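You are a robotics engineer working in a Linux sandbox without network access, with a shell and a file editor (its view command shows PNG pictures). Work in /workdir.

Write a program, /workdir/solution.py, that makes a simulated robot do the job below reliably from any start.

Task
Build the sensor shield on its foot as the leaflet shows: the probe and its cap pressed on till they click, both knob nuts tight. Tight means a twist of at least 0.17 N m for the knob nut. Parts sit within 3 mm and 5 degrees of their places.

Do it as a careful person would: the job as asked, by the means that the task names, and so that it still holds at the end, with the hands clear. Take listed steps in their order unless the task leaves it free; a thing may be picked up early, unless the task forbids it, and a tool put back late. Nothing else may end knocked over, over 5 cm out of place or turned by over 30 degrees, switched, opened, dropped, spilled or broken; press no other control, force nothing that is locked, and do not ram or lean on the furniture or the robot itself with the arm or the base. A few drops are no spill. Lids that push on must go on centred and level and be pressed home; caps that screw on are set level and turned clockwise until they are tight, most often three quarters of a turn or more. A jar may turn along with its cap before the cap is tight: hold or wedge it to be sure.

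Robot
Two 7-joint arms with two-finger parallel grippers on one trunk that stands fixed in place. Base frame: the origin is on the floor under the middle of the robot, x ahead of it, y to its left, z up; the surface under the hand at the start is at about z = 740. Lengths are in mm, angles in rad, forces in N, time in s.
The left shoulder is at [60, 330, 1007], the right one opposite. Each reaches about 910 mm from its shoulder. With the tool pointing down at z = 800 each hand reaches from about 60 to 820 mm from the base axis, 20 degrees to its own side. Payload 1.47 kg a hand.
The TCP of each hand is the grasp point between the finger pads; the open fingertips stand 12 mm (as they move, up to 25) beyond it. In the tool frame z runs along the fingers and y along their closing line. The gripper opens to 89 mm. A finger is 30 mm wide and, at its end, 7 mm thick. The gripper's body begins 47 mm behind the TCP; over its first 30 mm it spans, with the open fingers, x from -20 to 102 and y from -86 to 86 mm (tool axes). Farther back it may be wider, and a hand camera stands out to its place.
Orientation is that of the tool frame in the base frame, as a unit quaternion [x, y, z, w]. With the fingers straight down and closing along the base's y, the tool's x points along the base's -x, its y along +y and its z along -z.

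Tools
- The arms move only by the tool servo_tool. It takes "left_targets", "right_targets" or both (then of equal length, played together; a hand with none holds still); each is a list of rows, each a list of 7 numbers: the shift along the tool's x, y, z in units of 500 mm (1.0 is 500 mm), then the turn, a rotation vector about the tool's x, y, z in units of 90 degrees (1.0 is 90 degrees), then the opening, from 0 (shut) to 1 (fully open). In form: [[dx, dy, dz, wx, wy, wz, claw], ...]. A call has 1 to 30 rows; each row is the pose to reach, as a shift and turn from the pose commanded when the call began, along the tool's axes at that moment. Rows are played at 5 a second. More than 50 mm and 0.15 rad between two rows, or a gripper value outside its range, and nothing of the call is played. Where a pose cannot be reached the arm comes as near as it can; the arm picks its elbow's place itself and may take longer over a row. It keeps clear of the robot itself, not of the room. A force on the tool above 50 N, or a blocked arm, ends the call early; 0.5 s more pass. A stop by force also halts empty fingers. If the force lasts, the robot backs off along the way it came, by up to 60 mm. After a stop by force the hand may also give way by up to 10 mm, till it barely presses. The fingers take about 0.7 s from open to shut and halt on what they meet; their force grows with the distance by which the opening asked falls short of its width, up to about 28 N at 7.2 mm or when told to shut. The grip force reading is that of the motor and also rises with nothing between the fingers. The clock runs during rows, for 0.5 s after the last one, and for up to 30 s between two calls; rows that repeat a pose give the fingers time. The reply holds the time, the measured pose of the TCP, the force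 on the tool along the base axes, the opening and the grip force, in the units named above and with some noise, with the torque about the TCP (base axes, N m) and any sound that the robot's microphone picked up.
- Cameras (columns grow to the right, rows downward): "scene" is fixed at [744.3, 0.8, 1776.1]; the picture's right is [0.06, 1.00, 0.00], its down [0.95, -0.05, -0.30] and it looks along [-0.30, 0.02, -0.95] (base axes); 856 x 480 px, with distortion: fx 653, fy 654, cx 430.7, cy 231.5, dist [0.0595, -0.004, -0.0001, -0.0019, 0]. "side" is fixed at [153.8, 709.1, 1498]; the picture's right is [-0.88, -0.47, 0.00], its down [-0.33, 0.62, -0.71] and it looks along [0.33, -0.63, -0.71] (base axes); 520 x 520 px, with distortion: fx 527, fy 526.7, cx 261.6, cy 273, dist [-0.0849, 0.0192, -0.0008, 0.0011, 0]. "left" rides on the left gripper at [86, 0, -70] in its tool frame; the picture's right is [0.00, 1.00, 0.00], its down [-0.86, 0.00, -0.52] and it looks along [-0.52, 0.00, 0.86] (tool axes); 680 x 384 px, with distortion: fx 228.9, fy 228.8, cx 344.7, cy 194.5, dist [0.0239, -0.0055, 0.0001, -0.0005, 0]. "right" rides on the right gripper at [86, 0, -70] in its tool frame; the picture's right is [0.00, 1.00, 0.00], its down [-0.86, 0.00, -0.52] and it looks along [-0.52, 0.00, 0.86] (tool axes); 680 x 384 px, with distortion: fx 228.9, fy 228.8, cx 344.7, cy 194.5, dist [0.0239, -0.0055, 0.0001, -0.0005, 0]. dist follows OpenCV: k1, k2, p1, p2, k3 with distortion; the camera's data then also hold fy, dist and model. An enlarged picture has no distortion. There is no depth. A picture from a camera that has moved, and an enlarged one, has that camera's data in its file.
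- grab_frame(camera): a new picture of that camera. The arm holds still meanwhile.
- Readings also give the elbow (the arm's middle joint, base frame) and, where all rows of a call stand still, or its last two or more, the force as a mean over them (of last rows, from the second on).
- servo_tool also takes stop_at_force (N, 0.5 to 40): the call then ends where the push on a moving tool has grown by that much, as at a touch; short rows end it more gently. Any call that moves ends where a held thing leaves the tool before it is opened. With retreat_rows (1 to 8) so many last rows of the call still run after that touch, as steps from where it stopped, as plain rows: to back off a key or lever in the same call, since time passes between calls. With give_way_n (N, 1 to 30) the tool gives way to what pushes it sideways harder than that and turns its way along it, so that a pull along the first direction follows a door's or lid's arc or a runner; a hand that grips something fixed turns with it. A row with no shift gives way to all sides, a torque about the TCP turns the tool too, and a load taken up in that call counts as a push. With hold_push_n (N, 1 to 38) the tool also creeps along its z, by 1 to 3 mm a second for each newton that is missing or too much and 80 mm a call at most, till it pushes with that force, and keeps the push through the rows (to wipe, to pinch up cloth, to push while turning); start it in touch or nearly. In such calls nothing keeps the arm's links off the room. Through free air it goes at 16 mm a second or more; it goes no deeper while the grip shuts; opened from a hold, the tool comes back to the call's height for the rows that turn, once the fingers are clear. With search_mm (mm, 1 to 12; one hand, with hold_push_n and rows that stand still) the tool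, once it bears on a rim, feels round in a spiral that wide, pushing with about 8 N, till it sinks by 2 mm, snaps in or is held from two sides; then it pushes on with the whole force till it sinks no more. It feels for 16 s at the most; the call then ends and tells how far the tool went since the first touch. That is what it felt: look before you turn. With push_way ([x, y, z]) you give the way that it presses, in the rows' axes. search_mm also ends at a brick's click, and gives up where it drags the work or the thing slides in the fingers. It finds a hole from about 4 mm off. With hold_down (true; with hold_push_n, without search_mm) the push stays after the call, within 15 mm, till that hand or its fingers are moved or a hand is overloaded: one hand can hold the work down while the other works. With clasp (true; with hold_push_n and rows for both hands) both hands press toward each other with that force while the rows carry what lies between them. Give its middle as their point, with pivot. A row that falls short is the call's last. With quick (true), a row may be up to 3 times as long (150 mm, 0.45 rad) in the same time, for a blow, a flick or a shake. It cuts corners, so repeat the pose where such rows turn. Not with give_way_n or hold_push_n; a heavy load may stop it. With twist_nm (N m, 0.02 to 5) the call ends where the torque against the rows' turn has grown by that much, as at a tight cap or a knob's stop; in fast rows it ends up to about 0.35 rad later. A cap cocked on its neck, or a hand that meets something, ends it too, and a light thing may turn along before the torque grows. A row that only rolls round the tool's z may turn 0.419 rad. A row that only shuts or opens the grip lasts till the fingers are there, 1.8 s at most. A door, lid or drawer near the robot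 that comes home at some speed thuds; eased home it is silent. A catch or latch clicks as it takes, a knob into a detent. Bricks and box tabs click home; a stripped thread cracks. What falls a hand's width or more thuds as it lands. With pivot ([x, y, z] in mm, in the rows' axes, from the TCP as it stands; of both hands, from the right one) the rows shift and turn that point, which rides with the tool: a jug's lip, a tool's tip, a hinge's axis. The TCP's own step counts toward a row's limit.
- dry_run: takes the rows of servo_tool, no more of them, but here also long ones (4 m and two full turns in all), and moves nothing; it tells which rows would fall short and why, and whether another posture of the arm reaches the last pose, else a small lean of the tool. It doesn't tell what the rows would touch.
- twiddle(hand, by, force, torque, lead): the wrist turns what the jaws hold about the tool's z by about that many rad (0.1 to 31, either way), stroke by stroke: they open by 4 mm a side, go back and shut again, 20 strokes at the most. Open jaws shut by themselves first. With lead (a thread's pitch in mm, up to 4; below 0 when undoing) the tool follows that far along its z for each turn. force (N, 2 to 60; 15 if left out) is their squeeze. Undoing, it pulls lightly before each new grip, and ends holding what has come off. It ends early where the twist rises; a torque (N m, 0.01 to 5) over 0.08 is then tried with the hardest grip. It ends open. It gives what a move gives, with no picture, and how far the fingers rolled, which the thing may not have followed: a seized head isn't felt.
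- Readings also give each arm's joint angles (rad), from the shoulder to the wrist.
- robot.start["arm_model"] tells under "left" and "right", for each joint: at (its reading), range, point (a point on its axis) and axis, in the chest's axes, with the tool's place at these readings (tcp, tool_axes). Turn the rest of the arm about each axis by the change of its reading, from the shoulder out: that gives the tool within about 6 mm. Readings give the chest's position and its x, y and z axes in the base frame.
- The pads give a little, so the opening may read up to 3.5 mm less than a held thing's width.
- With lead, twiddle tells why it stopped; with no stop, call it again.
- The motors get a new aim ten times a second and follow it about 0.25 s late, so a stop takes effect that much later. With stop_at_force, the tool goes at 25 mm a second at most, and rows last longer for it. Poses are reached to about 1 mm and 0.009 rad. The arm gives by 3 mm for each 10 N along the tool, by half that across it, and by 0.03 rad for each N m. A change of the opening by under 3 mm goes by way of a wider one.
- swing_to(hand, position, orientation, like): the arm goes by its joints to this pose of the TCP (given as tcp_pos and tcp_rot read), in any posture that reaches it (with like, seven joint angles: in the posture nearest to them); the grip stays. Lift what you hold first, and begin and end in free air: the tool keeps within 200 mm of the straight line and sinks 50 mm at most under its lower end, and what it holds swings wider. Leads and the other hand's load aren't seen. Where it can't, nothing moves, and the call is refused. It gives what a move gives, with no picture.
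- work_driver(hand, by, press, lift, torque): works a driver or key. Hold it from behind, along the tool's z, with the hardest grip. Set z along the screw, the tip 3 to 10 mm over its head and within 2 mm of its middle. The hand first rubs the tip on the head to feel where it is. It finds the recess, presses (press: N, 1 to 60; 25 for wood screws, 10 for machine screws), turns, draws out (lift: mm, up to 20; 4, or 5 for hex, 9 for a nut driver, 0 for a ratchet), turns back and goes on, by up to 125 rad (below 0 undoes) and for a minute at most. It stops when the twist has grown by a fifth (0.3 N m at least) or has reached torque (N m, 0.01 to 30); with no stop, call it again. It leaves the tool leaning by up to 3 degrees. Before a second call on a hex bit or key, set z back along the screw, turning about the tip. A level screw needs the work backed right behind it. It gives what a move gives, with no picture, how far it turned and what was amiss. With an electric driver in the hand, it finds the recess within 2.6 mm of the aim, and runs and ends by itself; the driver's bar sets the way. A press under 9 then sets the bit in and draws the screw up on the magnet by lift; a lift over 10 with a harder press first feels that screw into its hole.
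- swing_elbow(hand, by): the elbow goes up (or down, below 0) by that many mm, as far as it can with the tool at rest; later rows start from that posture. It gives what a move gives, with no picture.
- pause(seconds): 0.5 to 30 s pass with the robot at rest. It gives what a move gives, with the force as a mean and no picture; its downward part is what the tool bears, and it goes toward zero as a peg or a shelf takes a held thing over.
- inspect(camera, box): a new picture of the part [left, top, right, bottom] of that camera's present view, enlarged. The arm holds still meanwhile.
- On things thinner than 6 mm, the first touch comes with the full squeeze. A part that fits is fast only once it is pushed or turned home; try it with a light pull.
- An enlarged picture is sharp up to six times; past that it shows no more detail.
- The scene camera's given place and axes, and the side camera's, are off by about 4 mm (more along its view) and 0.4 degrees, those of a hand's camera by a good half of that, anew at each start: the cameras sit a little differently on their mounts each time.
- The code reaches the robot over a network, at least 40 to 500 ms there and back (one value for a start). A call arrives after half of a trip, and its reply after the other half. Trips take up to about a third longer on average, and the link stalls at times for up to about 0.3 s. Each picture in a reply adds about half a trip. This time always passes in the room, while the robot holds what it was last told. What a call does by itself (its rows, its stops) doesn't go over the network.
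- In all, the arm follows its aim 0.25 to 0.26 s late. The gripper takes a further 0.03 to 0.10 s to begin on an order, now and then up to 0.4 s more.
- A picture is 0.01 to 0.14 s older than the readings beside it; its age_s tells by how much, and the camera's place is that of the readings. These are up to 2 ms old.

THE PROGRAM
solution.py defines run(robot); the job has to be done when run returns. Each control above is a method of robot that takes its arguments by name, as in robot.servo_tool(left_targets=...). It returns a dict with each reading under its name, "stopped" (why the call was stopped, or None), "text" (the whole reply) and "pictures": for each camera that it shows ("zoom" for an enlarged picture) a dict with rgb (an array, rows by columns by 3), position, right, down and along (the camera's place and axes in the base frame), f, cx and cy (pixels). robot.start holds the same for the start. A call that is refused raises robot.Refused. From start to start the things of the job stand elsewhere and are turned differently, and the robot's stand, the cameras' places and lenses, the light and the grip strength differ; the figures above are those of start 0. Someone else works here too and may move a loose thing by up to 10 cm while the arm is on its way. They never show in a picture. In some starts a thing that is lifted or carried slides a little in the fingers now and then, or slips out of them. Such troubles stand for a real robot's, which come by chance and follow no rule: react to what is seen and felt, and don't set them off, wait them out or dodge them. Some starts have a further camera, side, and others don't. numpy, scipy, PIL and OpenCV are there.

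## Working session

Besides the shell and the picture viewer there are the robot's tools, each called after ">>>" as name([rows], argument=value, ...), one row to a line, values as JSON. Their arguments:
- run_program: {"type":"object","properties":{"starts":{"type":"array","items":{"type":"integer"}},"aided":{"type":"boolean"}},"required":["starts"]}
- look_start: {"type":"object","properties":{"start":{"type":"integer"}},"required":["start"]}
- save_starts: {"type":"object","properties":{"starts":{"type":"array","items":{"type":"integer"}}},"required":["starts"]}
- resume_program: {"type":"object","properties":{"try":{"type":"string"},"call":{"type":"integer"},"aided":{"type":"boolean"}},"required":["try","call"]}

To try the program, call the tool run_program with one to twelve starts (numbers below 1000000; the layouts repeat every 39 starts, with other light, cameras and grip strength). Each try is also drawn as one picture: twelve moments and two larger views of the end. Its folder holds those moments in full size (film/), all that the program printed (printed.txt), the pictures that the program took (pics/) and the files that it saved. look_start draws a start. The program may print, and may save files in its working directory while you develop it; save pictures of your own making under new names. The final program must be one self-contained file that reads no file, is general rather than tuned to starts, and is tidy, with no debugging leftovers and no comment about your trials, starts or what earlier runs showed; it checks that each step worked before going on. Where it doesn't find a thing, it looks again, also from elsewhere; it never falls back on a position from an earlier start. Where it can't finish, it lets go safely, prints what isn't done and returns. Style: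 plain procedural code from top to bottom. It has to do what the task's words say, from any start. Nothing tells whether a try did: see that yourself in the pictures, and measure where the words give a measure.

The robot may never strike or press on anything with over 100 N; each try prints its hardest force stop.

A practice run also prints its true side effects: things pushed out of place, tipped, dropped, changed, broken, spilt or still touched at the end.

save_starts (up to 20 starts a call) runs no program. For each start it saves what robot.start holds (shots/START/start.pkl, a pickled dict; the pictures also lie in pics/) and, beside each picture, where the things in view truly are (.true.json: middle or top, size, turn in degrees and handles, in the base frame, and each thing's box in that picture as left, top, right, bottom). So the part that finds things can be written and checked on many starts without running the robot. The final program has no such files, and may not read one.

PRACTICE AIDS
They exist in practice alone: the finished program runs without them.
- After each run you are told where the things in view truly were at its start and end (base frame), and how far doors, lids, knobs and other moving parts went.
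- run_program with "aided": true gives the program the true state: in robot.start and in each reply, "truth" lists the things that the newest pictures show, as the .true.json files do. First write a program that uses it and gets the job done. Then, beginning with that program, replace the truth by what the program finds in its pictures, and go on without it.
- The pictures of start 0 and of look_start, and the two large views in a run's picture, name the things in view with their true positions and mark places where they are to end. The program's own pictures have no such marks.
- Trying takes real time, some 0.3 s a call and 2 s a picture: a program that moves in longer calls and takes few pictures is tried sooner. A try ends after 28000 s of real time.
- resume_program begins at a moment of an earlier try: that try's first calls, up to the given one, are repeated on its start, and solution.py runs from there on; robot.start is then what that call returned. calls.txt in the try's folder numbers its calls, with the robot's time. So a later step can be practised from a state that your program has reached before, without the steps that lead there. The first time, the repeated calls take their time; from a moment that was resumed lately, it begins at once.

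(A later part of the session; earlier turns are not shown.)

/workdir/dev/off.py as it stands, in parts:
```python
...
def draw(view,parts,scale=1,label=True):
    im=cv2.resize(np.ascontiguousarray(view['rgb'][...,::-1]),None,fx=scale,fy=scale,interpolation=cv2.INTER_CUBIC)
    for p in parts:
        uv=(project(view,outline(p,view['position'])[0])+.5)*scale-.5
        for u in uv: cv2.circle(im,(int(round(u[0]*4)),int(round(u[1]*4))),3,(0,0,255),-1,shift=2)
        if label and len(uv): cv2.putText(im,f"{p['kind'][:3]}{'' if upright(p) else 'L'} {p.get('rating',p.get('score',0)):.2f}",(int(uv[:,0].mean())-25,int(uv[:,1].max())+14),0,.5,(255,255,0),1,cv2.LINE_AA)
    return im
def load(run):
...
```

```bash
cd /workdir; cat dev/p5_work.py
```

```text
# ---------------------------------------------------------------- keeping track of the loose parts

KIT = {"probe": 1, "cap": 1, "spacer": 10, "ring": 4, "roof": 1, "nut": 2}


def in_plain_view(view, part, heights):
    """Whether neither the picture's edge, nor the fingers, nor a taller thing hides some of a part."""
    points = outline(part, view["position"])[0]
    line = np.linspace(middle(part), view["position"], 80)
    line = line[np.linalg.norm((line - middle(part))[:, :2], axis=1) > radius(part["kind"]) + length(part["kind"]) / 2 + 4]
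    return bool(in_sight(view, points).mean() > 0.95 and past_fingers(view, points).mean() > 0.75
                and (line[:, 2] > heights[cells(line)]).all())


def update_parts(view):
    """Bring the list of loose parts up to date with what a view shows."""
    heights = height_map()[0]
    plain, hidden, glimpsed = [], [], []
    for part in loose_parts(view):
        (plain if in_plain_view(view, part, heights) else glimpsed).append(part)
    for part in world["parts"]:
        if in_plain_view(view, part, heights):
            plain.append(refitted(view, part))
        else:
            hidden.append(part)
    plain = sorted((part for part in plain if part["rating"] > 0.15), key=lambda part: -part["rating"])
    world["parts"] = distinct(plain + hidden + [part for part in glimpsed if part["rating"] > 0.3])


def forget(part):
    world["parts"] = [other for other in world["parts"] if not overlap(other, part)]


def tally(kind):
    return sum(part["kind"] == kind and part["rating"] > 0.2 for part in world["parts"] + world["built"][1:])


def missing(kind):
    return tally(kind) < KIT[kind]


def search_for(kind, hand, point):
    """Look round a point for a part that is not where it was, then over the whole table."""
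    for view in overview_and_details(hand, point):
        update_parts(view)
    if missing(kind):
        take_stock(survey(overview_and_details))


def look_closely(move):
    """Look at a move's part from close by; gives the part as it shows there, or None."""
    hand, part = move["hand"], move["part"]
    make_way_for(hand)
    travel(hand, move["lookout"], move["axes"])
    view = look_at(hand, middle(part), radius(part["kind"]) + 35)
    readings = [refitted(view, part)] + [other for other in find_parts(view) if overlap(other, part)]
    if part["kind"] not in LARGE:
        readings.append(small_part(view, project(view, grip_middle(part)), part["kind"]))
    seen = max(readings, key=lambda reading: reading["rating"])
    update_parts(view)
    forget(part)
    if seen["rating"] > 0.16:
        forget(seen)
        world["parts"].append(seen)
    return seen if seen["rating"] > 0.16 and seen["kind"] == part["kind"] else None


def line_up(goals):
    """Choose the next move, and look at its part until the picture bears the choice out."""
    kind, move, surveys = goals[0]["kind"], None, 0
    for _ in range(12):
        move = move or next_move([part for part in world["parts"] if part["kind"] == kind], goals)
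        if move is None:
            if surveys == 2:
                break
            surveys += 1
            take_stock(survey(overview_and_details))
            continue
        last, part = move, look_closely(move)
        move = part and best_move(part, last["goals"], last["total"] + 3)
        if part is None and missing(last["part"]["kind"]):
            search_for(last["part"]["kind"], last["hand"], middle(last["part"]))
        if move and move["hand"] == last["hand"] and np.linalg.norm(turn_between(move["axes"], last["axes"])) < 0.6:
            return move
    raise Trouble(f"no {kind} is found that a hand can take")


# ---------------------------------------------------------------- keeping track of the foot

def rod_marks():
    """What shows where each rod is: its tip, or the nut on it."""
    return [next((part for part in world["built"] if part["kind"] == "nut" and overlap(part, rod)), rod) for rod in world["rods"]]


def carried(part, old, new, angle):
    """A part after a level move that takes one point to another and turns by an angle about it."""
    spin = turn(np.radians(angle) * UP)
    return dict(part, base=old + (new - old) * [1, 1, 0] + spin @ (part["base"] - old), axes=spin @ part["axes"])


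def shift_foot(old, new, angle):
    """Note that the foot has moved, with all that is on it or on its way there."""
    for name in ("built", "rods"):
        world[name] = [carried(part, old, new, angle) for part in world[name]]
    for arm in (world[hand] for hand in HANDS):
        if arm["goal"] and arm["goal"]["how"] != "rest":
            arm["goal"] = carried(arm["goal"], old, new, angle)


def follow_rods(view, reach):
    """Note where the foot stands, if a view shows both its rods near where they were."""
    seen = [scan(view, mark, reach, 0.025) for mark in rod_marks()]
    old, new = (np.array([mark["base"] for mark in marks]) for marks in (rod_marks(), seen))
    if min(mark["score"] for mark in seen) < 0.18 or abs(np.linalg.norm((new[0] - new[1])[:2]) - 2 * ROD_SPAN) > 1.0:
        return False
    shift_foot(old.mean(0), new.mean(0), (bearing(new[0] - new[1]) - bearing(old[0] - old[1]) + 180) % 360 - 180)
    return True


def find_tower(hand):
    """Find the foot anew from well above, by the uppermost large part on it and by the rods."""
    steps = np.mgrid[-120:121:3, -120:121:3].reshape(2, -1).T
    moves = np.column_stack([steps, np.zeros((len(steps), 4))])
    for shift in (0, -110, 110):
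        top = [part for part in world["built"] if part["kind"] in LARGE][-1]
        view = overview(hand, top["base"] + [0, shift, 0])
        values, shares, _ = evidence(view, top, moves, 5)
        places = distinct([moved(top, move) for move in moves[np.argsort(-(values @ shares))[:200]]])[:3]
        guesses = [(fit(view, place, level_moves(3))["base"], angle) for place in places for angle in range(-90, 90, 4)]
        base, angle = max(guesses, key=lambda guess: sum(
            fit(view, carried(mark, top["base"], *guess), level_moves(2), 2)["score"] for mark in rod_marks()))
        shift_foot(top["base"], base, angle)
        if follow_rods(view, 3):
            return
        shift_foot(base, top["base"], -angle)
    raise Trouble("the rods are not in sight")


def shows_rods(hand, place, axes):
    """Whether the camera would see both rods well, past the fingers and what they hold."""
    view, held = view_from(hand, place, axes), world[hand]["held"]
    points = np.vstack([middle(mark) + (radius(mark["kind"]) + 6) * np.vstack([np.eye(3), -np.eye(3)]) for mark in rod_marks()])
    if held and silhouette(view, in_room(held, place, axes))[tuple(np.clip(project(view, points), 0, [679, 383]).astype(int).T[::-1])].any():
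        return False
    return bool(in_sight(view, points).all() and past_fingers(view, points).all() and unit(view["position"] - points)[:, 2].min() > 0.6)


def rod_lookouts(hand, place, axes):
    """Free poses near a given one from which the camera sees both rods, the nearest first."""
    heights, points = height_map()[1], riding_points(hand)
    for distance, rise, angle in itertools.product((0, 35, 70, 105, 135), (0, 40), range(0, 360, 45)):
        spot = place + distance * heading(angle) + rise * UP
        if ((distance or not angle) and shows_rods(hand, spot, axes) and headroom(heights, points, spot, axes) > 15
                and posture(hand, spot, axes) is not None):
            yield spot, axes


def look_at_rods(hand, poses):
    """Whether a look from near one of some poses, or else from over the foot, shows the rods near where they were."""
    over = world["built"][0]["base"] + (ROD_TOP + 75) * UP
    poses = poses + [(over, attitude(bearing(over - shoulder(hand)) + yaw)) for yaw in (0, 70, -70)]
    lookouts = (lookout for pose in poses for lookout in itertools.islice(rod_lookouts(hand, *pose), 0, 4, 3))
    for place, axes in itertools.islice(lookouts, 3):
        travel(hand, place, axes)
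        if follow_rods(look_at(hand, [middle(mark) for mark in rod_marks()], 18), 5):
            return True
    return False


def check_foot(hand, place, axes):
    """See where the foot now stands, from near a pose over it."""
    if not look_at_rods(hand, [(place, axes)]):
        find_tower(hand)
        if not look_at_rods(hand, []):
            raise Trouble("the rods do not show from close by")


# ---------------------------------------------------------------- taking a part

def glide(hand, place, axes, width=None):
    """A short straight move, raised where something is in the way, with the fingers going to a width."""
    heights, points = height_map()[1], np.vstack([riding_points(hand), hand_points(round(width or opening(hand)))])
    start, start_axes = tool(hand)
    spin = turn_between(start_axes, axes)
    if np.linalg.norm(spin) > 0.7 or np.linalg.norm((place - start)[:2]) > 170:
        travel(hand, place, axes)
    else:
        way = [(start + share * (place - start), turn(share * spin) @ start_axes) for share in np.linspace(0, 1, 20)]
        rise = 5 - min(headroom(heights, points, *pose) for pose in way)
        if rise > 0:
            slide(hand, start + rise * UP, start_axes)
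            slide(hand, place + rise * UP, axes)
    if slide(hand, place, axes, width, rest=2)["stopped"]:
        raise Trouble(f"the {hand} hand was stopped on its way")


def squared_up(held):
    """A part as the flat pads leave it: midway between them, with its axis along them or across."""
    axis = held["axes"][:, 2]
    wanted = unit(axis * ([0, 1, 0] if by_the_ends(held) else [1, 0, 1]))
    held = moved(held, np.r_[0, 0, 0, np.cross(axis, wanted)])
    return dict(held, base=held["base"] - middle(held) * [0, 1, 0])


def holds(hand):
    held = world[hand]["held"]
    return held is not None and -3.5 < opening(hand) - grip_width(held) < 1.5


def seen_in_hand(view, held, spread):
    """How a view shows the held part; spread says how far it may have shifted along each of the base's axes."""
    part, side = in_room(held, *view["tool"]), view["tool"][1][:, 1]
    across = np.cross(side, unit(middle(part) - view["position"]))
    shifts = [np.r_[2.5 * max(spread) * across, 0, 0, 0], np.r_[0.8 * side, 0, 0, 0]]
    seen = fit(view, part, shifts, pull=0.2)
    tipped = fit(view, seen, shifts + [np.r_[0, 0, 0, 0.35 * side]], pull=0.2)
    if tipped["score"] > 1.15 * seen["score"] + 0.03:
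        seen = tipped
    if seen["kind"] in LARGE:
        seen = fit(view, seen, [np.r_[0, 0, 0, 0.07 * seen["axes"][:, 2]]], pull=0.01)
    ray, shift = unit(middle(seen) - view["position"]) / spread, (middle(seen) - middle(part)) / spread
    return in_tool(moved(seen, np.r_[-(shift @ ray) / (ray @ ray) * ray * spread, 0, 0, 0]), *view["tool"])


def pick_up(move):
    hand, part, place, axes = move["hand"], move["part"], move["place"], move["axes"]
    points = np.vstack([hand_points(round(opening(hand))), hand_points(round(move["width"]))])
    over = place + UP * max(0.0, 7 - headroom(height_map()[1], points, place, axes))
    glide(hand, over, axes, move["width"])
    settle(hand, over, axes, 0.7)
    if not nudge(hand, place - over, stop_at_force=5)["stopped"]:
        settle(hand, place, axes, 1.0)
    if tool(hand)[0][2] > place[2] + 2.5:
        world["failed"].add(way_key(part, *move["way"][:2]))
        raise Trouble(f"the fingers met something on their way to the {part['kind']}")
    slide(hand, width=0)
    view = look_at(hand, outline(part, tool(hand)[0] + axes @ CAMERA_PLACE)[0], 6)
    forget(part)
    world[hand]["held"] = seen_in_hand(view, squared_up(in_tool(part, *tool(hand))), np.array([1.2, 1.2, 0.2]))
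    if holds(hand):
        nudge(hand, 20 * UP)
    if not holds(hand):
        raise Trouble(f"the {part['kind']} is not between the fingers")


# ---------------------------------------------------------------- putting a part

TIGHT_TWIST = 0.26


def held_part(hand):
    return in_room(world[hand]["held"], *tool(hand))


def height_over(hand):
    """How far the held part is above its goal."""
    return float(middle(held_part(hand))[2] - middle(world[hand]["goal"])[2])


def over_goal(hand, height):
    place, axes = tool_pose(world[hand]["held"], world[hand]["goal"])
    return place + height * UP, axes


def lower(hand, height, force, step=1.5):
    """Bring the held part down to a height over its goal, in short rows, so that a touch ends the move gently."""
    return nudge(hand, (height - height_over(hand)) * UP, stop_at_force=force, step=step)


def check_grip(hand):
    if not holds(hand):
        raise Trouble(f"the {world[hand]['held']['kind']} has left the fingers")


def take_aim(hand, offset=np.zeros(3)):
    """See how the part sits in the fingers, and bring it to just over where its goal begins to guide it."""
    arm = world[hand]
    check_grip(hand)
    view = look_at(hand, outline(held_part(hand), view_from(hand, *tool(hand))["position"])[0], 8)
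    arm["held"] = seen_in_hand(view, arm["held"], np.array([0.4, 0.4, 3.0]))
    place, axes = over_goal(hand, arm["goal"]["entry"] + 3)
    if posture(hand, place, axes) is None or not way_to_put(arm["held"], dict(arm["goal"], **{"may fall": arm["goal"]["may fall"] + 2}), height_map()):
        raise Trouble(f"the {arm['held']['kind']} has shifted too far in the fingers")
    slide(hand, place + offset, axes, stop_at_force=5)
    settle(hand, place + offset, axes, 0.35)


def peck(hand, height, depth, force):
    """Lower the held part over a rod, towards a height; where it bears on the tip, lift it and try a little to one side."""
    arm = world[hand]
    side = tool(hand)[1][:, 1]
    for ahead, aside in ((0, 0), (0, 0), (1.3, 0), (-1.3, 0), (0, 1.3), (0, -1.3), (2.6, 0), (-2.6, 0)):
        take_aim(hand, ahead * np.cross(side, UP) + aside * side)
        lower(hand, height, force)
        check_grip(hand)
        excess = height_over(hand) - arm["goal"]["entry"]
        if excess < -depth:
            return
        ray = middle(held_part(hand)) - view_from(hand, *tool(hand))["position"]
        arm["held"] = in_tool(moved(held_part(hand), np.r_[-ray / ray[2] * (excess - np.clip(excess, -3, 0.5)), 0, 0, 0]), *tool(hand))
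        nudge(hand, 22 * UP)
        check_foot(hand, *tool(hand))
        glide(hand, *over_goal(hand, arm["goal"]["entry"] + 12))
    raise Trouble(f"the {arm['held']['kind']} does not go over the rod")


def press_on(hand):
    """Press the held part on till it clicks."""
    for _ in range(3):
        take_aim(hand)
        reply = slide(hand, rest=4, hold_push_n=20, search_mm=3, push_way=(-tool(hand)[1][2]).tolist())
        check_grip(hand)
        if str(reply.get("heard")).endswith("snap") and height_over(hand) < 4:
            return
        if height_over(hand) < 1.5 and slide(hand, rest=8, hold_push_n=25, push_way=(-tool(hand)[1][2]).tolist()).get("heard") == "snap":
            return
        lower(hand, ROD_TOP + MAT_Z + 20 - world[hand]["goal"]["base"][2], 25)
        check_foot(hand, *tool(hand))
        glide(hand, *over_goal(hand, world[hand]["goal"]["entry"] + 12))
    raise Trouble(f"the {world[hand]['held']['kind']} does not click home")


def thread_on(hand):
    """Lower the held part over the rods as far as the hand has room."""
    arm = world[hand]

    def lowest():
        way = way_to_put(arm["held"], dict(arm["goal"], **{"may fall": np.inf}), height_map())
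        return way["put place"][2] - over_goal(hand, 0)[0][2] if way else arm["goal"]["may fall"]

    peck(hand, max(lowest(), arm["goal"]["entry"] - 11), 7, 10)
    for _ in range(3):
        if height_over(hand) > lowest() + 1.5:
            lower(hand, lowest(), 8, 4.0)
    if height_over(hand) > arm["goal"]["may fall"] + 4:
        raise Trouble(f"the {arm['held']['kind']} sticks on the rod")


def twiddle(hand, angle):
    reply = call("twiddle", hand=hand, by=angle, force=15.0, torque=0.07 if angle > 0 else 0.4, lead=float(np.sign(angle)))
    world[hand]["aim"] = reading(hand)
    world[hand]["claw"] = 0.0 if holds(hand) else opening(hand) / FULL_OPENING
    return reply


def tighten(hand):
    """Turn the nut on, pushing so that the foot stays put; gives the turn in rad till the twist rose, or None."""
    slide(hand, width=0)
    check_grip(hand)
    before = tool(hand)[1]
    rows = [[0, 0, 0, 0, 0, max(0, row - 7) * 0.04, 0] for row in range(30)]
    reply = call("servo_tool", **{hand + "_targets": rows}, hold_push_n=12, twist_nm=TIGHT_TWIST)
    world[hand]["aim"] = reading(hand)
    return np.linalg.norm(turn_between(before, tool(hand)[1])) if "torque" in (reply["stopped"] or "") else None


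def screw_on(hand):
    """Set the held nut on its rod and turn it down till it is tight; one that binds or does not take comes off again."""
    arm, rolled = world[hand], 0.0
    peck(hand, arm["goal"]["entry"] - 7, 1.8, 7)
    for _ in range(6):
        reply = twiddle(hand, 22.0)
        rolled += reply.get("fingers rolled", 0.0)
        if "twist" in (reply["stopped"] or "") and rolled > 20:
            if tighten(hand) is not None and (tighten(hand) or np.inf) < 0.45:
                shift_foot(middle(arm["goal"]), tool(hand)[0], 0.0)
                return
        elif reply["stopped"] or rolled > 65:
            break
    for _ in range(4):
        if twiddle(hand, -22.0)["stopped"] or holds(hand):
            break
    raise Trouble("the nut does not come tight")


def set_down(hand):
    take_aim(hand)
    lower(hand, -1.5, 3)


def let_go(hand):
    """Open the fingers a little and go straight up, clear of everything."""
    arm = world[hand]
    width = (grip_width(arm["held"]) if arm["held"] else opening(hand)) + RELEASE
    slide(hand, width=max(width, opening(hand)), rest=1)
    arm["held"] = arm["goal"] = None
    nudge(hand, UP * max(20.0, 25 - headroom(height_map()[1], hand_points(round(width)), *tool(hand))), step=30)


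def shows_in_place(hand, goal):
    view = look_at(hand, middle(goal), radius(goal["kind"]) + 20)
    seen = fit(view, goal, level_moves(2) + [[0, 0, 2.5, 0, 0, 0]])
    apart = np.linalg.norm(project(view, middle(seen)) - project(view, middle(goal))) * pixel_size(view, middle(goal))
    return seen["score"] > 0.25 and apart < 2.5


def sits_right(hand, goal):
    """Whether a picture, from here or else from further up, shows a part in its place."""
    if shows_in_place(hand, goal):
        return True
    slide(hand, width=FULL_OPENING)
    check_foot(hand, *tool(hand))
    return shows_in_place(hand, world["built"][-1])


def put(hand, goal):
    arm = world[hand]
    arm["goal"] = goal
    if goal["how"] == "rest":
        travel(hand, *over_goal(hand, 15))
    else:
        check_foot(hand, *over_goal(hand, max(goal["entry"], MAT_Z + ROD_TOP - goal["base"][2]) + 20))
        glide(hand, *over_goal(hand, goal["entry"] + 12))
    {"press": press_on, "thread": thread_on, "screw": screw_on, "rest": set_down}[goal["how"]](hand)
    goal = arm["goal"]
    world["parts" if goal["how"] == "rest" else "built"].append(goal)
    let_go(hand)
    if goal["how"] != "rest" and not sits_right(hand, goal):
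        take_stock(survey(overview_and_details))
        if tally(goal["kind"]) > KIT[goal["kind"]]:
            world["built"].pop()
            raise Trouble(f"the {goal['kind']} has fallen off")
        world["unseen"].append(goal["kind"])


def free_hand(hand):
    """Set down what a hand still holds, and lift it clear."""
    if holds(hand):
        part = held_part(hand)
        nudge(hand, UP * max(0.0, MAT_Z + ROD_TOP + 15 - bottom(part)), step=20)
        maps = height_map()
        ways = [way_to_put(world[hand]["held"], goal, maps) for spot in free_spots(part)
                for stand in (True, False) for goal in rests(part["kind"], spot, stand, 30)]
        for way in sorted(filter(None, ways), key=lambda way: way["put cost"]):
            if posture(hand, way["put place"], way["put axes"]) is not None:
                return put(hand, way["goal"])
    if not world[hand]["parked"]:
        let_go(hand)


def do_step(index):
    """Bring one part to its place, by way of a free spot if need be."""
    for _ in range(10):
        name, goals = steps(world["built"][0])[index]
        move = line_up(goals)
        try:
            pick_up(move)
            put(move["hand"], move["goal"])
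            if move["goal"]["how"] != "rest":
                return
        except Trouble as trouble:
            print(f"Trying {name} again: {trouble}.")
            where = tool(move["hand"])[0]
            free_hand(move["hand"])
            search_for(move["part"]["kind"], move["hand"], where)
    raise Trouble(f"{name} does not get to its place")


def run(robot):
    begin(robot)
    undone = [name for name, _ in steps(standing("foot", np.zeros(3)))]
    try:
        get_bearings()
        for index in range(len(undone)):
            do_step(index)
            undone.pop(0)
    except Trouble as trouble:
        print(f"Stopped: {trouble}.")
    try:
        for hand in HANDS:
            free_hand(hand)
            park(hand)
    except Trouble as trouble:
        print(f"While clearing the hands: {trouble}.")
    for kind in world["unseen"]:
        print(f"A {kind} was put on, but no picture showed it in its place.")
    print("Not done: " + ", ".join(undone) + "." if undone else "The sensor shield is built.")
```

```bash
cd /workdir; cat dev/dbg.py dev/off.py dev/ed.py dev/t2.py dev/mk.sh dev/x4.py
```

```text
# ==== development only
import pickle as _pk, time as _tm, traceback as _tb, sys as _sys
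_LOG=[];_CK=[];_T0=_tm.time();np.set_printoptions(suppress=True,precision=2,linewidth=200)
def say(*a):
    with open('o.txt','a') as f: print(*a,file=f)
def _short(s): return s.split('; the commanded')[0].replace('the force on the tool changed by as much as was asked','FORCE').replace('stopped in ','').replace(' (left hand)','').replace(' (right hand)','')
_call=call;_NOW=[0,0];_TR=[None]
def call(control,**k):
    try: r=_call(control,**k)
    except Trouble as e: _NOW[1]+=1;say('   !!',e);raise
    _NOW[0]=r.get('time',_NOW[0]);_NOW[1]+=1;_TR[0]=r.get('truth')
    if control!='inspect' and (r.get('stopped') or r.get('heard') or control in('twiddle','pause') or 'hold_push_n' in k):
        h=k.get('hand') or [x for x in HANDS if x+'_targets' in k or not world[x]['parked'] and control=='pause'][0]
        ex={a:b for a,b in r.items() if not a.startswith(HANDS+('chest','stop')) and a not in('pictures','text','time','truth')}
        f=_sys._getframe(1);ch=[]
        while f and len(ch)<3:
            if f.f_code.co_name not in('g','slide','nudge'): ch.append(f.f_code.co_name)
            f=f.f_back
        say('   >','<'.join(ch),_NOW,tool(h)[0].round(1),'F',r.get(h+'_wrist_force'),'T',r.get(h+'_torque'),'w',opening(h),_short(r.get('stopped') or ''),str(ex).replace('the '+h+' tool went since the first touch','went'))
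    return r
_enlarge=enlarge
def enlarge(hand,box):
    v=_enlarge(hand,box)
    f=_sys._getframe(1)
    while f.f_code.co_name in('look_at','g'): f=f.f_back
    pic={k:x for k,x in v['picture'].items() if k!='rgb'}
    _LOG.append(dict(pic=pic,jpg=cv2.imencode('.jpg',v['rgb'],[1,97])[1],tag=f.f_code.co_name,hand=hand,width=opening(hand),held=world[hand]['held'],time=_NOW[0],call=_NOW[1],
       mount=world[hand]['mount'],bias=world[hand]['bias'],built=list(world.get('built',[])),parts=list(world.get('parts',[])),truth=_TR[0]))
    return v
def _wrap(name,show):
    f=globals()[name]
    def g(*a,**k):
        c0=_NOW[1]
        try: r=f(*a,**k)
        except Trouble as e: say(' TROUBLE in',name,_NOW,e);raise
        _NOW.append(_NOW[1]-c0)
        try: t=show(r,*a,**k)
        except Exception as e: t='show failed '+repr(e)
        del _NOW[2:]
        if t is not None: say(f'{name} t{_NOW[0]:.0f} c{_NOW[1]} v{len(_LOG)-1}',t)
        return r
    globals()[name]=g
def _p(p): return 'None' if not p else f"{p['kind']}{'' if upright(p) else 'L%.0f'%bearing(p['axes'][:,2])} {middle(p).round(1)} {p.get('rating',p.get('score',0)):.2f}"
def _att(a): return f"yaw {bearing(np.cross(a[:,1],UP)):.0f} tilt {np.degrees(np.arctan2(a[2,0],-a[2,2])):.0f}"
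def _keep():
    import copy
    keep={k:copy.deepcopy(x) for k,x in world.items() if k not in('robot','pictures','mat','ground','text','truth')}
    for k in ('mat','ground'):
        if k in world: keep[k]=cv2.imencode('.png',world[k].astype(np.uint16))[1]
    keep['lens']={h:{k:x for k,x in world['pictures'][h].items() if k not in('rgb','edges','materials')} for h in HANDS}
    return keep
def _dump():
    _pk.dump(dict(log=_LOG,world=_keep(),ck=_CK),open('log.pkl','wb'));say('real',round(_tm.time()-_T0),'sim',_NOW)
def _ck(): _CK.append((_NOW[1],_keep()));return f'checkpoint {len(_CK)-1} built {len(world["built"])} real {_tm.time()-_T0:.0f}'
def _miss(h,p,a): return f"{(tool(h)[0]-p).round(1)} {(1000*turn_between(a,tool(h)[1])).round()} n{_NOW[2]}"
_wrap('calibrate',lambda r,h,V,f:f"{h} {len(V)} mount {world[h]['mount']} foot {r['base']} {bearing(r['axes'][:,0]):.2f}")
_wrap('take_stock',lambda r,V:f'{len(world["parts"])}: '+' | '.join(_p(p) for p in sorted(world['parts'],key=lambda p:p['kind'])))
_wrap('get_bearings',lambda r:_ck())
_wrap('do_step',lambda r,g:_ck()+'\n')
_wrap('look_closely',lambda r,m:f"{_p(m['part'])} -> {_p(r)} n{len(world['parts'])}")
_wrap('line_up',lambda m,g:f"{m['hand']} {_p(m['part'])} way {np.array(m['way']).round()} -> {m['goal']['how']} {_att(m['put axes'])} cost {m['total']:.1f}")
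_settle=settle
def settle(h,p,a,w):
    global nudge
    n0=nudge;tr=[(tool(h)[0]-p).round(1)]
    def nudge(*x,**k): r=n0(*x,**k);tr.append((tool(h)[0]-p).round(1));return r
    try: _settle(h,p,a,w)
    finally: nudge=n0
    say('settle',w,(1000*turn_between(a,tool(h)[1])).round(),' '.join(str(t.tolist()).replace(' ','') for t in tr))
_wrap('pick_up',lambda r,m:f"w {opening(m['hand'])} held {world[m['hand']]['held']['base'].round(1)}")
for _n in ('thread_on','press_on','screw_on','set_down','peck'): _wrap(_n,lambda r,h,*a:f"off {(held_part(h)['base']-world[h]['goal']['base']).round(1)} F {world[h+'_wrist_force']} w {opening(h)}")
_wrap('seen_in_hand',lambda r,v,h,s:f" d {(middle(r)-middle(h)).round(1)} rot {np.degrees(turn_between(h['axes'],r['axes'])).round(1)} score {r['score']:.2f} offset {world[v['hand']]['offset']}")
_wrap('shift_foot',lambda r,o,n,a:f" {(n-o)[:2]} {a:.2f} -> {world['built'][0]['base'][:2]} {bearing(world['built'][0]['axes'][:,0]):.1f}")
_wrap('follow_rods',lambda r,v,x:None if r else 'FAILED')
_wrap('sits_right',lambda r,h,g:r)
_wrap('shows_in_place',lambda r,h,g:None if r else 'NOT SEEN')
_wrap('find_tower',lambda r,h:'')
_wrap('tighten',lambda r,h:f"{r} T {world[h+'_torque']} F {world[h+'_wrist_force']} {tool(h)[0]}")
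def _recheck():
    nut=world['built'][-2]
    for hand in HANDS:
        for yaw in range(0,360,30):
            axes=attitude(yaw);place=nut['base']+31.5*UP
            if abs(axes[:,1]@world['built'][0]['axes'][:,0])>0.3 or any(posture(hand,place,attitude(yaw-d)) is None for d in (0,30,60)): continue
            check_foot(hand,place+60*UP,axes);nut=world['built'][-2];place=nut['base']+31.5*UP
            glide(hand,place+30*UP,axes,33);settle(hand,place+30*UP,axes,.5);nudge(hand,-30*UP,stop_at_force=5)
            world[hand]['held']=in_tool(nut,*tool(hand));say('RECHECK',tighten(hand));let_go(hand);park(hand);return
_run=run;_RES=[];_RECHECK=1
def run(robot):
    try:
        if robot.start['time']<1:
            _run(robot)
            if _RECHECK and len(world['built'])==20: _recheck()
            return
        _NOW[1],W=_pk.load(open(_RES[0]+'/log.pkl','rb'))['ck'][_RES[1]]
        world.update(W,robot=robot);world['mat']=cv2.imdecode(W['mat'],-1)>0;world['ground']=cv2.imdecode(W['ground'],-1).astype(np.float32)
        world['pictures']={h:dict(W['lens'][h],rgb=np.zeros((384,680,3),np.uint8)) for h in HANDS}
        for h in HANDS: world[h].setdefault('goal',None)
        for p in world['parts']+world['built']: p.setdefault('rating',1.0)
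        for i in range(len(world['built'])-1,_RES[2]): do_step(i)
        for h in HANDS: free_hand(h);park(h)
    except Exception: say(_tb.format_exc());print('EXC')
    finally: _dump()
# offline helpers
import pickle,glob,sys,json,types,time,os
for f in sorted(glob.glob('/workdir/dev/p[0-9]_*.py')): exec(compile(open(f).read(),f,'exec'))
sys.path.insert(0,'/workdir/dev');from mont import mont
np.set_printoptions(suppress=True,precision=2,linewidth=170)
def truth(s):
    T={}
    for f in glob.glob(f'/workdir/shots/{s%39}/pics/*.true.json'):
        for t in json.load(open(f))['things']: T[(t['name'],tuple(t['centre']))]=t
    return list(T.values())
def setup(s):
    rb=types.SimpleNamespace(start=pickle.load(open(f'/workdir/shots/{s%39}/start.pkl','rb')));begin(rb)
def draw(view,parts,scale=1,label=True):
    im=cv2.resize(np.ascontiguousarray(view['rgb'][...,::-1]),None,fx=scale,fy=scale,interpolation=cv2.INTER_CUBIC)
    for p in parts:
        uv=(project(view,outline(p,view['position'])[0])+.5)*scale-.5
        for u in uv: cv2.circle(im,(int(round(u[0]*4)),int(round(u[1]*4))),3,(0,0,255),-1,shift=2)
        if label and len(uv): cv2.putText(im,f"{p['kind'][:3]}{'' if upright(p) else 'L'} {p.get('rating',p.get('score',0)):.2f}",(int(uv[:,0].mean())-25,int(uv[:,1].max())+14),0,.5,(255,255,0),1,cv2.LINE_AA)
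    return im
def load(run):
    D=pickle.load(open(run+'/log.pkl','rb'));s=int(run.rstrip('/').split('start')[1]);setup(s)
    for k,x in D['world'].items():
        if k in('mat','ground'): x=cv2.imdecode(x,-1);x=x>0 if k=='mat' else x.astype(np.float32)
        world[k]=x
    V=[]
    for e in D['log']:
        pic=dict(e['pic'],rgb=cv2.imdecode(e['jpg'],1));pic.setdefault('opening',e['width']);pic.pop('edges',None);pic.pop('materials',None)
        v=mounted(e['hand'],pic);v.update({k:e[k] for k in e if k not in('pic','jpg','parts')});v['known']=e['parts'];V.append(v)
    return V
def edit(name,*pairs):
    p='/workdir/dev/'+name;s=open(p).read()
    for a,b in pairs:
        assert s.count(a)==1,(name,a,s.count(a));s=s.replace(a,b)
    open(p,'w').write(s)
def between(name,a,b):
    s=open('/workdir/dev/'+name).read();i=s.index(a);return s[i:s.index(b,i+1)] if b else s[i:]
exec(open('/workdir/dev/off.py').read())
ims=[]
for a in sys.argv[1:]:
    run,sel=a.split(':');V=load('runs/'+run)
    for i in map(int,sel.split(',')):
        v=V[i];ps=rods(v['built'][0])
        if v['held']: ps.append(in_room(v['held'],*v['tool']))
        im=draw(v,ps,1,False);cv2.putText(im,f"{i} {v['tag']}",(5,20),0,.7,(0,255,255),2);ims.append(cv2.resize(im,(422,238),interpolation=cv2.INTER_AREA))
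ims+=[ims[0]*0]*(-len(ims)%3)
cv2.imwrite('m.png',np.vstack([np.hstack(ims[i:i+3]) for i in range(0,len(ims),3)]))
#!/bin/bash
cd /workdir; cat dev/p[0-9]_*.py dev/dbg.py "$@" > solution.py; python -c "import solution"
def _st(tag,hand,r): say(f"   {tag} h {height_over(hand):.2f} xy {(held_part(hand)['base']-world[hand]['goal']['base'])[:2].round(1)} F {r[hand+'_wrist_force']} T {r[hand+'_torque']} w {opening(hand)} {r.get('heard','')} {_short(r['stopped'] or '')}")
def _push(hand,top):
    for i in range(14):
        r=nudge(hand,-0.7*UP,rest=2);_st('down',hand,r)
        if r[hand+'_wrist_force'][2]>top: break
def press_on(hand):
    kind=world[hand]['held']['kind'];say('PRESS',kind)
    take_aim(hand)
    r=lower(hand,2,4,1.0);_st('lower',hand,r)
    if height_over(hand)>3.5:
        for i in range(3):
            r=lower(hand,2,4,0.7);_st('lower',hand,r)
            if height_over(hand)<3.5: break
    if height_over(hand)>3.5:
        r=slide(hand,rest=4,hold_push_n=12,search_mm=3,push_way=(-tool(hand)[1][2]).tolist());_st('search',hand,r)
    _push(hand,16)
    for i in range(24):
        r=nudge(hand,0.7*UP,rest=2);_st('up',hand,r)
        if kind=='probe' and r[hand+'_wrist_force'][2]<-5 or 'pop' in str(r.get('heard')): break
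    if kind=='cap':
        r=nudge(hand,3*UP,rest=2);_st('up',hand,r);look_at(hand,held_part(hand)['base']-15*UP,30)
        _push(hand,20)
    elif 'pop' in str(r.get('heard')): _push(hand,16)
    world[hand]['aim']=reading(hand);nudge(hand,-0.3*UP)
def _run(robot):
    begin(robot);get_bearings();do_step(0);do_step(1)
    for h in HANDS: park(h)
```

```bash
cd /workdir; for s in 5 7; do echo == $s; grep -v '^   \(up\|down\)\|^settle\|^seen_in' runs/017_start$s/o.txt | cut -c1-230 | head -60; done
```

```text
== 5
calibrate t65 c26 v11 left 6 mount [-1.56  2.61 -3.07 -0.58 -1.2  -3.99] foot [529.89 121.09 751.29] 90.15
calibrate t90 c39 v17 right 6 mount [-2.01  1.97  1.97 -0.08  2.38  0.78] foot [528.95 119.89 750.47] 90.32
take_stock t90 c39 v17 19: cap [486.2  -0.4 765. ] 0.54 | nut [438.1  80.1 760. ] 0.44 | nut [ 407.6 -292.2  749. ] 0.23 | probe [445.4   9.3 774.9] 0.37 | ring [584.7 436.2 763. ] 0.48 | ring [435.  436.4 763. ] 0.46 | ring [435.
get_bearings t90 c39 v17 checkpoint 0 built 1 real 189
look_closely t120 c41 v18 probe [445.4   9.3 774.9] 0.37 -> probe [445.    9.2 774.9] 0.41 n19
line_up t120 c41 v18 right probe [445.    9.2 774.9] 0.41 way [315   0   0  10] -> press yaw -75 tilt 0 cost 1.3
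pick_up t127 c46 v19 w 16.0 held [-0.3  0.1 36.4]
shift_foot t131 c49 v20  [-0.1  0. ] 0.15 -> [529.79 121.09] 90.4
PRESS probe
   lower h 2.24 xy [0.2 0.6] F [-0.2, 0.2, 0.9] T [0.02, 0.02, -0.03] w 16.0  
   > _push<press_on<put [149.2, 64] [529.9 121.3 803.6] F [-0.8, -1.5, 5.1] T [-0.11, 0.09, 0.04] w 16.0  {'heard': 'snap'}
sits_right t183 c91 v22 True
do_step t183 c91 v22 checkpoint 1 built 2 real 263

look_closely t188 c95 v23 cap [486.2  -0.4 765. ] 0.54 -> cap [485.8   0.  765. ] 0.60 n18
line_up t188 c95 v23 right cap [485.8   0.  765. ] 0.60 way [270   0   0  10] -> press yaw -120 tilt 0 cost 1.1
pick_up t198 c102 v24 w 18.4 held [-0.9  0.  34.4]
shift_foot t202 c106 v25  [0.4  0.47] -0.05 -> [530.2  121.56] 90.3
PRESS cap
   lower h 3.48 xy [0.3 0.2] F [0.1, -0.3, 1.7] T [-0.01, 0.05, 0.0] w 18.4  
sits_right t284 c168 v28 True
do_step t284 c168 v28 checkpoint 2 built 3 real 379

real 382 sim [287.8, 170]
== 7
calibrate t63 c26 v11 left 6 mount [-2.32 -3.92 -1.56 -0.65  1.28  0.52] foot [529.33 170.41 751.27] 90.07
calibrate t86 c39 v17 right 6 mount [-3.55 -0.2  -0.04  1.4  -3.87  3.53] foot [530.31 169.12 750.54] 89.85
take_stock t86 c39 v17 19: cap [392.5 231.6 765. ] 0.56 | nut [ 516.6 -245.8  749. ] 0.57 | nutL164 [694.8 -88.9 751.4] 0.44 | probe [ 325.9 -108.6  763.9] 0.29 | ring [584.6 485.6 763. ] 0.50 | ring [434.5 485.2 763. ] 0.47 | rin
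get_bearings t86 c39 v17 checkpoint 0 built 1 real 204
look_closely t118 c41 v18 probe [ 325.9 -108.6  763.9] 0.29 -> probe [ 325.7 -108.9  763.9] 0.35 n19
line_up t118 c41 v18 right probe [ 325.7 -108.9  763.9] 0.35 way [ 0  0  0 10] -> press yaw -75 tilt 0 cost 1.6
pick_up t128 c48 v19 w 15.9 held [ 1.1 -0.1 37.1]
shift_foot t131 c51 v20  [-0.06 -0.37] 0.00 -> [529.27 170.04] 90.0
PRESS probe
   lower h 2.34 xy [-0.5  0.7] F [0.4, 0.2, -0.1] T [0.01, 0.0, 0.01] w 15.9  
   > _push<press_on<put [148.0, 66] [529.5 169.6 803.9] F [-0.3, 0.1, 2.1] T [-0.02, -0.09, 0.0] w 15.9  {'heard': 'snap'}
sits_right t184 c96 v22 True
do_step t184 c96 v22 checkpoint 1 built 2 real 283

look_closely t189 c100 v23 cap [392.5 231.6 765. ] 0.56 -> cap [392.  231.2 765. ] 0.50 n18
line_up t189 c100 v23 right cap [392.  231.2 765. ] 0.50 way [255   0   0  10] -> press yaw -120 tilt 0 cost 1.2
pick_up t198 c106 v24 w 18.4 held [ 0.1 -0.  37. ]
shift_foot t202 c110 v25  [0.22 0.56] -0.14 -> [529.49 170.6 ] 89.8
PRESS cap
   lower h 1.10 xy [-0.3 -0.4] F [0.2, -0.3, -0.3] T [0.02, 0.03, -0.01] w 18.4  
   > _push<press_on<put [232.2, 134] [529.3 170.8 830.7] F [-2.7, -1.2, 8.9] T [-0.02, 0.12, -0.01] w 18.4  {'heard': 'snap'}
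   > press_on<put<do_step [250.9, 149] [529.2 170.1 830. ] F [0.8, 1.8, -0.8] T [0.1, -0.03, 0.01] w 18.4  {'heard': 'pop'}
sits_right t275 c169 v28 True
do_step t275 c169 v28 checkpoint 2 built 3 real 402

real 405 sim [279.4, 171]
```

```bash
cd /workdir; cut -c1-260 runs/017_start18/o.txt | head -50; ls runs/017_start18
```

```text
calibrate t57 c26 v11 left 6 mount [ 1.17 -0.2   2.94  0.99 -1.92  2.41] foot [630.73  20.16 751.19] 89.92
calibrate t82 c39 v17 right 6 mount [-0.18  0.44 -2.47 -1.47  3.24 -8.47] foot [629.93  21.81 750.22] 90.38
take_stock t82 c39 v17 19: cap [439.5 146.6 754. ] 0.44 | nut [ 460.9 -173.8  760. ] 0.56 | nutL175 [ 791.  -235.5  751.4] 0.43 | probeL0 [ 448.3 -133.8  748. ] 0.36 | ring [685.7 185.1 763. ] 0.49 | ring [685.9 335.2 763. ] 0.50 | ring [535.6 185.2 763. ] 0.4
get_bearings t82 c39 v17 checkpoint 0 built 1 real 159
look_closely t114 c41 v18 probeL0 [ 448.3 -133.8  748. ] 0.36 -> probeL-179 [ 426.8 -133.7  748. ] 0.42 n19
line_up t114 c41 v18 right probeL-179 [ 426.8 -133.7  748. ] 0.42 way [ 1. 10. -4. 10.] -> rest yaw -30 tilt 10 cost 2.1
settle 0.7 [ 2. -2. -3.] [-1.0,1.8,-0.5] [0.0,0.2,-0.6]
settle 1.0 [ 2. -2. -3.] [-0.8,-1.3,1.8] [-0.5,-0.5,-0.3]
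seen_in_hand t123 c47 v19  d [0.4 0.4 0.1] rot [-0.  0.  0.] score 0.35 offset [ 1.03 -0.25  0.52]
pick_up t124 c48 v19 w 15.8 held [-22.1   0.4  16.9]
seen_in_hand t128 c52 v20  d [ 0.2 -0.1 -1. ] rot [-0.   3.1  0. ] score 0.40 offset [ 1.34 -0.45  0.53]
settle 0.35 [ 4. -2.  3.] [1.0,-0.1,1.3] [0.1,0.5,0.2] [-0.1,-0.6,-0.5] [0.4,0.1,-0.6] [-0.6,1.1,0.6] [0.3,-0.5,0.4] [0.1,-0.4,0.3] [0.2,-0.6,0.4] [-1.1,0.0,-0.8]
   > lower<set_down<put [138.9, 62] [503.2 -52.8 779.7] F [0.3, 0.5, -0.2] T [0.02, 0.04, -0.02] w 15.8 row 3: FORCE {}
set_down t139 c62 v20 off [ 0.1 -0.5  1.1] F [0.3, 0.5, -0.2] w 15.8
look_closely t150 c68 v21 probeL150 [500. -50. 759.] 1.00 -> probeL-30 [518.8 -61.8 759. ] 0.42 n19
look_closely t161 c72 v22 probeL-30 [518.8 -61.8 759. ] 0.42 -> probeL150 [500.5 -50.3 759. ] 0.45 n19
look_closely t172 c76 v23 probeL150 [500.5 -50.3 759. ] 0.45 -> probeL-30 [518.8 -61.5 759. ] 0.42 n19
look_closely t183 c80 v24 probeL-30 [518.8 -61.5 759. ] 0.42 -> probeL150 [500.4 -50.5 759. ] 0.46 n19
look_closely t194 c84 v25 probeL150 [500.4 -50.5 759. ] 0.46 -> probeL-30 [518.9 -61.7 759. ] 0.42 n19
look_closely t206 c88 v26 probeL-30 [518.9 -61.7 759. ] 0.42 -> probeL150 [500.6 -50.8 759. ] 0.46 n20
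look_closely t217 c92 v27 probeL150 [500.6 -50.8 759. ] 0.46 -> probeL-30 [518.8 -61.6 759. ] 0.41 n21
look_closely t238 c95 v28 probeL-30 [518.8 -61.6 759. ] 0.41 -> probeL150 [500.2 -51.3 759. ] 0.38 n20
line_up t238 c95 v28 right probeL150 [500.2 -51.3 759. ] 0.38 way [150.   0.   0.  10.] -> rest yaw 150 tilt 0 cost 0.6
settle 0.7 [0. 0. 3.] [0.7,-0.8,-0.4] [-0.3,-0.4,-0.2]
settle 1.0 [ 0.  0. -6.] [-0.3,-0.9,0.1] [0.3,0.1,0.6]
seen_in_hand t246 c101 v29  d [-1.   0.1 -0. ] rot [-0. -0.  0.] score 0.41 offset [0.49 0.05 0.7 ]
pick_up t247 c102 v29 w 15.7 held [12.6  0.1 18.6]
seen_in_hand t250 c106 v30  d [ 0.  -0.   0.5] rot [-0.   1.1 -0. ] score 0.52 offset [-0.31 -0.43 -0.2 ]
settle 0.35 [-1. -1. -2.] [-0.3,0.7,-1.2] [-0.5,0.2,-0.4] [0.3,-0.4,-0.5] [0.3,-0.5,0.5] [0.3,0.2,-0.6] [1.0,0.2,0.6] [0.6,0.3,0.1] [-0.8,-0.3,0.2] [-0.7,-0.2,0.2]
   > lower<set_down<put [259.9, 116] [505.  -45.8 776.6] F [-0.1, 0.3, -0.5] T [-0.02, -0.01, 0.02] w 15.7 row 4: FORCE {}
set_down t260 c116 v30 off [-0.2 -0.1 -1.3] F [-0.1, 0.3, -0.5] w 15.7
look_closely t268 c122 v31 probeL150 [495. -40. 759.] 1.00 -> probeL-30 [515.3 -50.  759. ] 0.41 n20
look_closely t280 c126 v32 probeL-30 [515.3 -50.  759. ] 0.41 -> probeL150 [497.1 -39.  759. ] 0.46 n20
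look_closely t292 c130 v33 probeL150 [497.1 -39.  759. ] 0.46 -> probeL-30 [515.3 -50.2 759. ] 0.42 n20
look_closely t303 c134 v34 probeL-30 [515.3 -50.2 759. ] 0.42 -> probeL150 [496.9 -39.3 759. ] 0.46 n20
look_closely t315 c138 v35 probeL150 [496.9 -39.3 759. ] 0.46 -> probeL-30 [515.3 -50.2 759. ] 0.42 n20
look_closely t326 c142 v36 probeL-30 [515.3 -50.2 759. ] 0.42 -> probeL150 [497.1 -39.2 759. ] 0.47 n20
look_closely t338 c146 v37 probeL150 [497.1 -39.2 759. ] 0.47 -> probeL-30 [515.3 -50.  759. ] 0.42 n20
look_closely t350 c150 v38 probeL-30 [515.3 -50.  759. ] 0.42 -> probeL150 [497.  -39.1 759. ] 0.46 n20
look_closely t362 c154 v39 probeL150 [497.  -39.1 759. ] 0.46 -> probeL-30 [515.4 -50.1 759. ] 0.42 n20
look_closely t373 c158 v40 probeL-30 [515.4 -50.1 759. ] 0.42 -> probeL150 [496.8 -38.8 759. ] 0.46 n20
look_closely t385 c162 v41 probeL150 [496.8 -38.8 759. ] 0.46 -> probeL-30 [515.6 -50.  759. ] 0.42 n20
look_closely t396 c166 v42 probeL-30 [515.6 -50.  759. ] 0.42 -> probeL150 [496.9 -38.8 759. ] 0.47 n20
 TROUBLE in line_up [396.5, 166] no probe is found that a hand can take
 TROUBLE in do_step [396.5, 166] no probe is found that a hand can take
Traceback (most recent call last):
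  File "solution.py", line 1728, in run
    _run(robot)
    ~~~~^^^^^^^
  File "solution.py", line 1765, in _run
calls.txt
film
film.png
log.pkl
o.txt
pics
printed.txt
solution.py
```

```bash
cd /workdir; cat > dev/t9.py <<'E'
exec(open('/workdir/dev/off.py').read())
V=load('runs/017_start18')
ims=[]
for i in (18,19,21,22,23,24):
    v=V[i]
    ps=[p for p in V[i+1]['known'] if p['kind']=='probe']
    a=cv2.resize(v['rgb'][...,::-1],(640,361));b=cv2.resize(draw(v,ps),(640,361))
    if i in (18,21,22): ims.append(np.hstack([a,b]))
cv2.imwrite('m.png',np.vstack(ims))
E
python dev/t9.py
```

```text
(no output)
```

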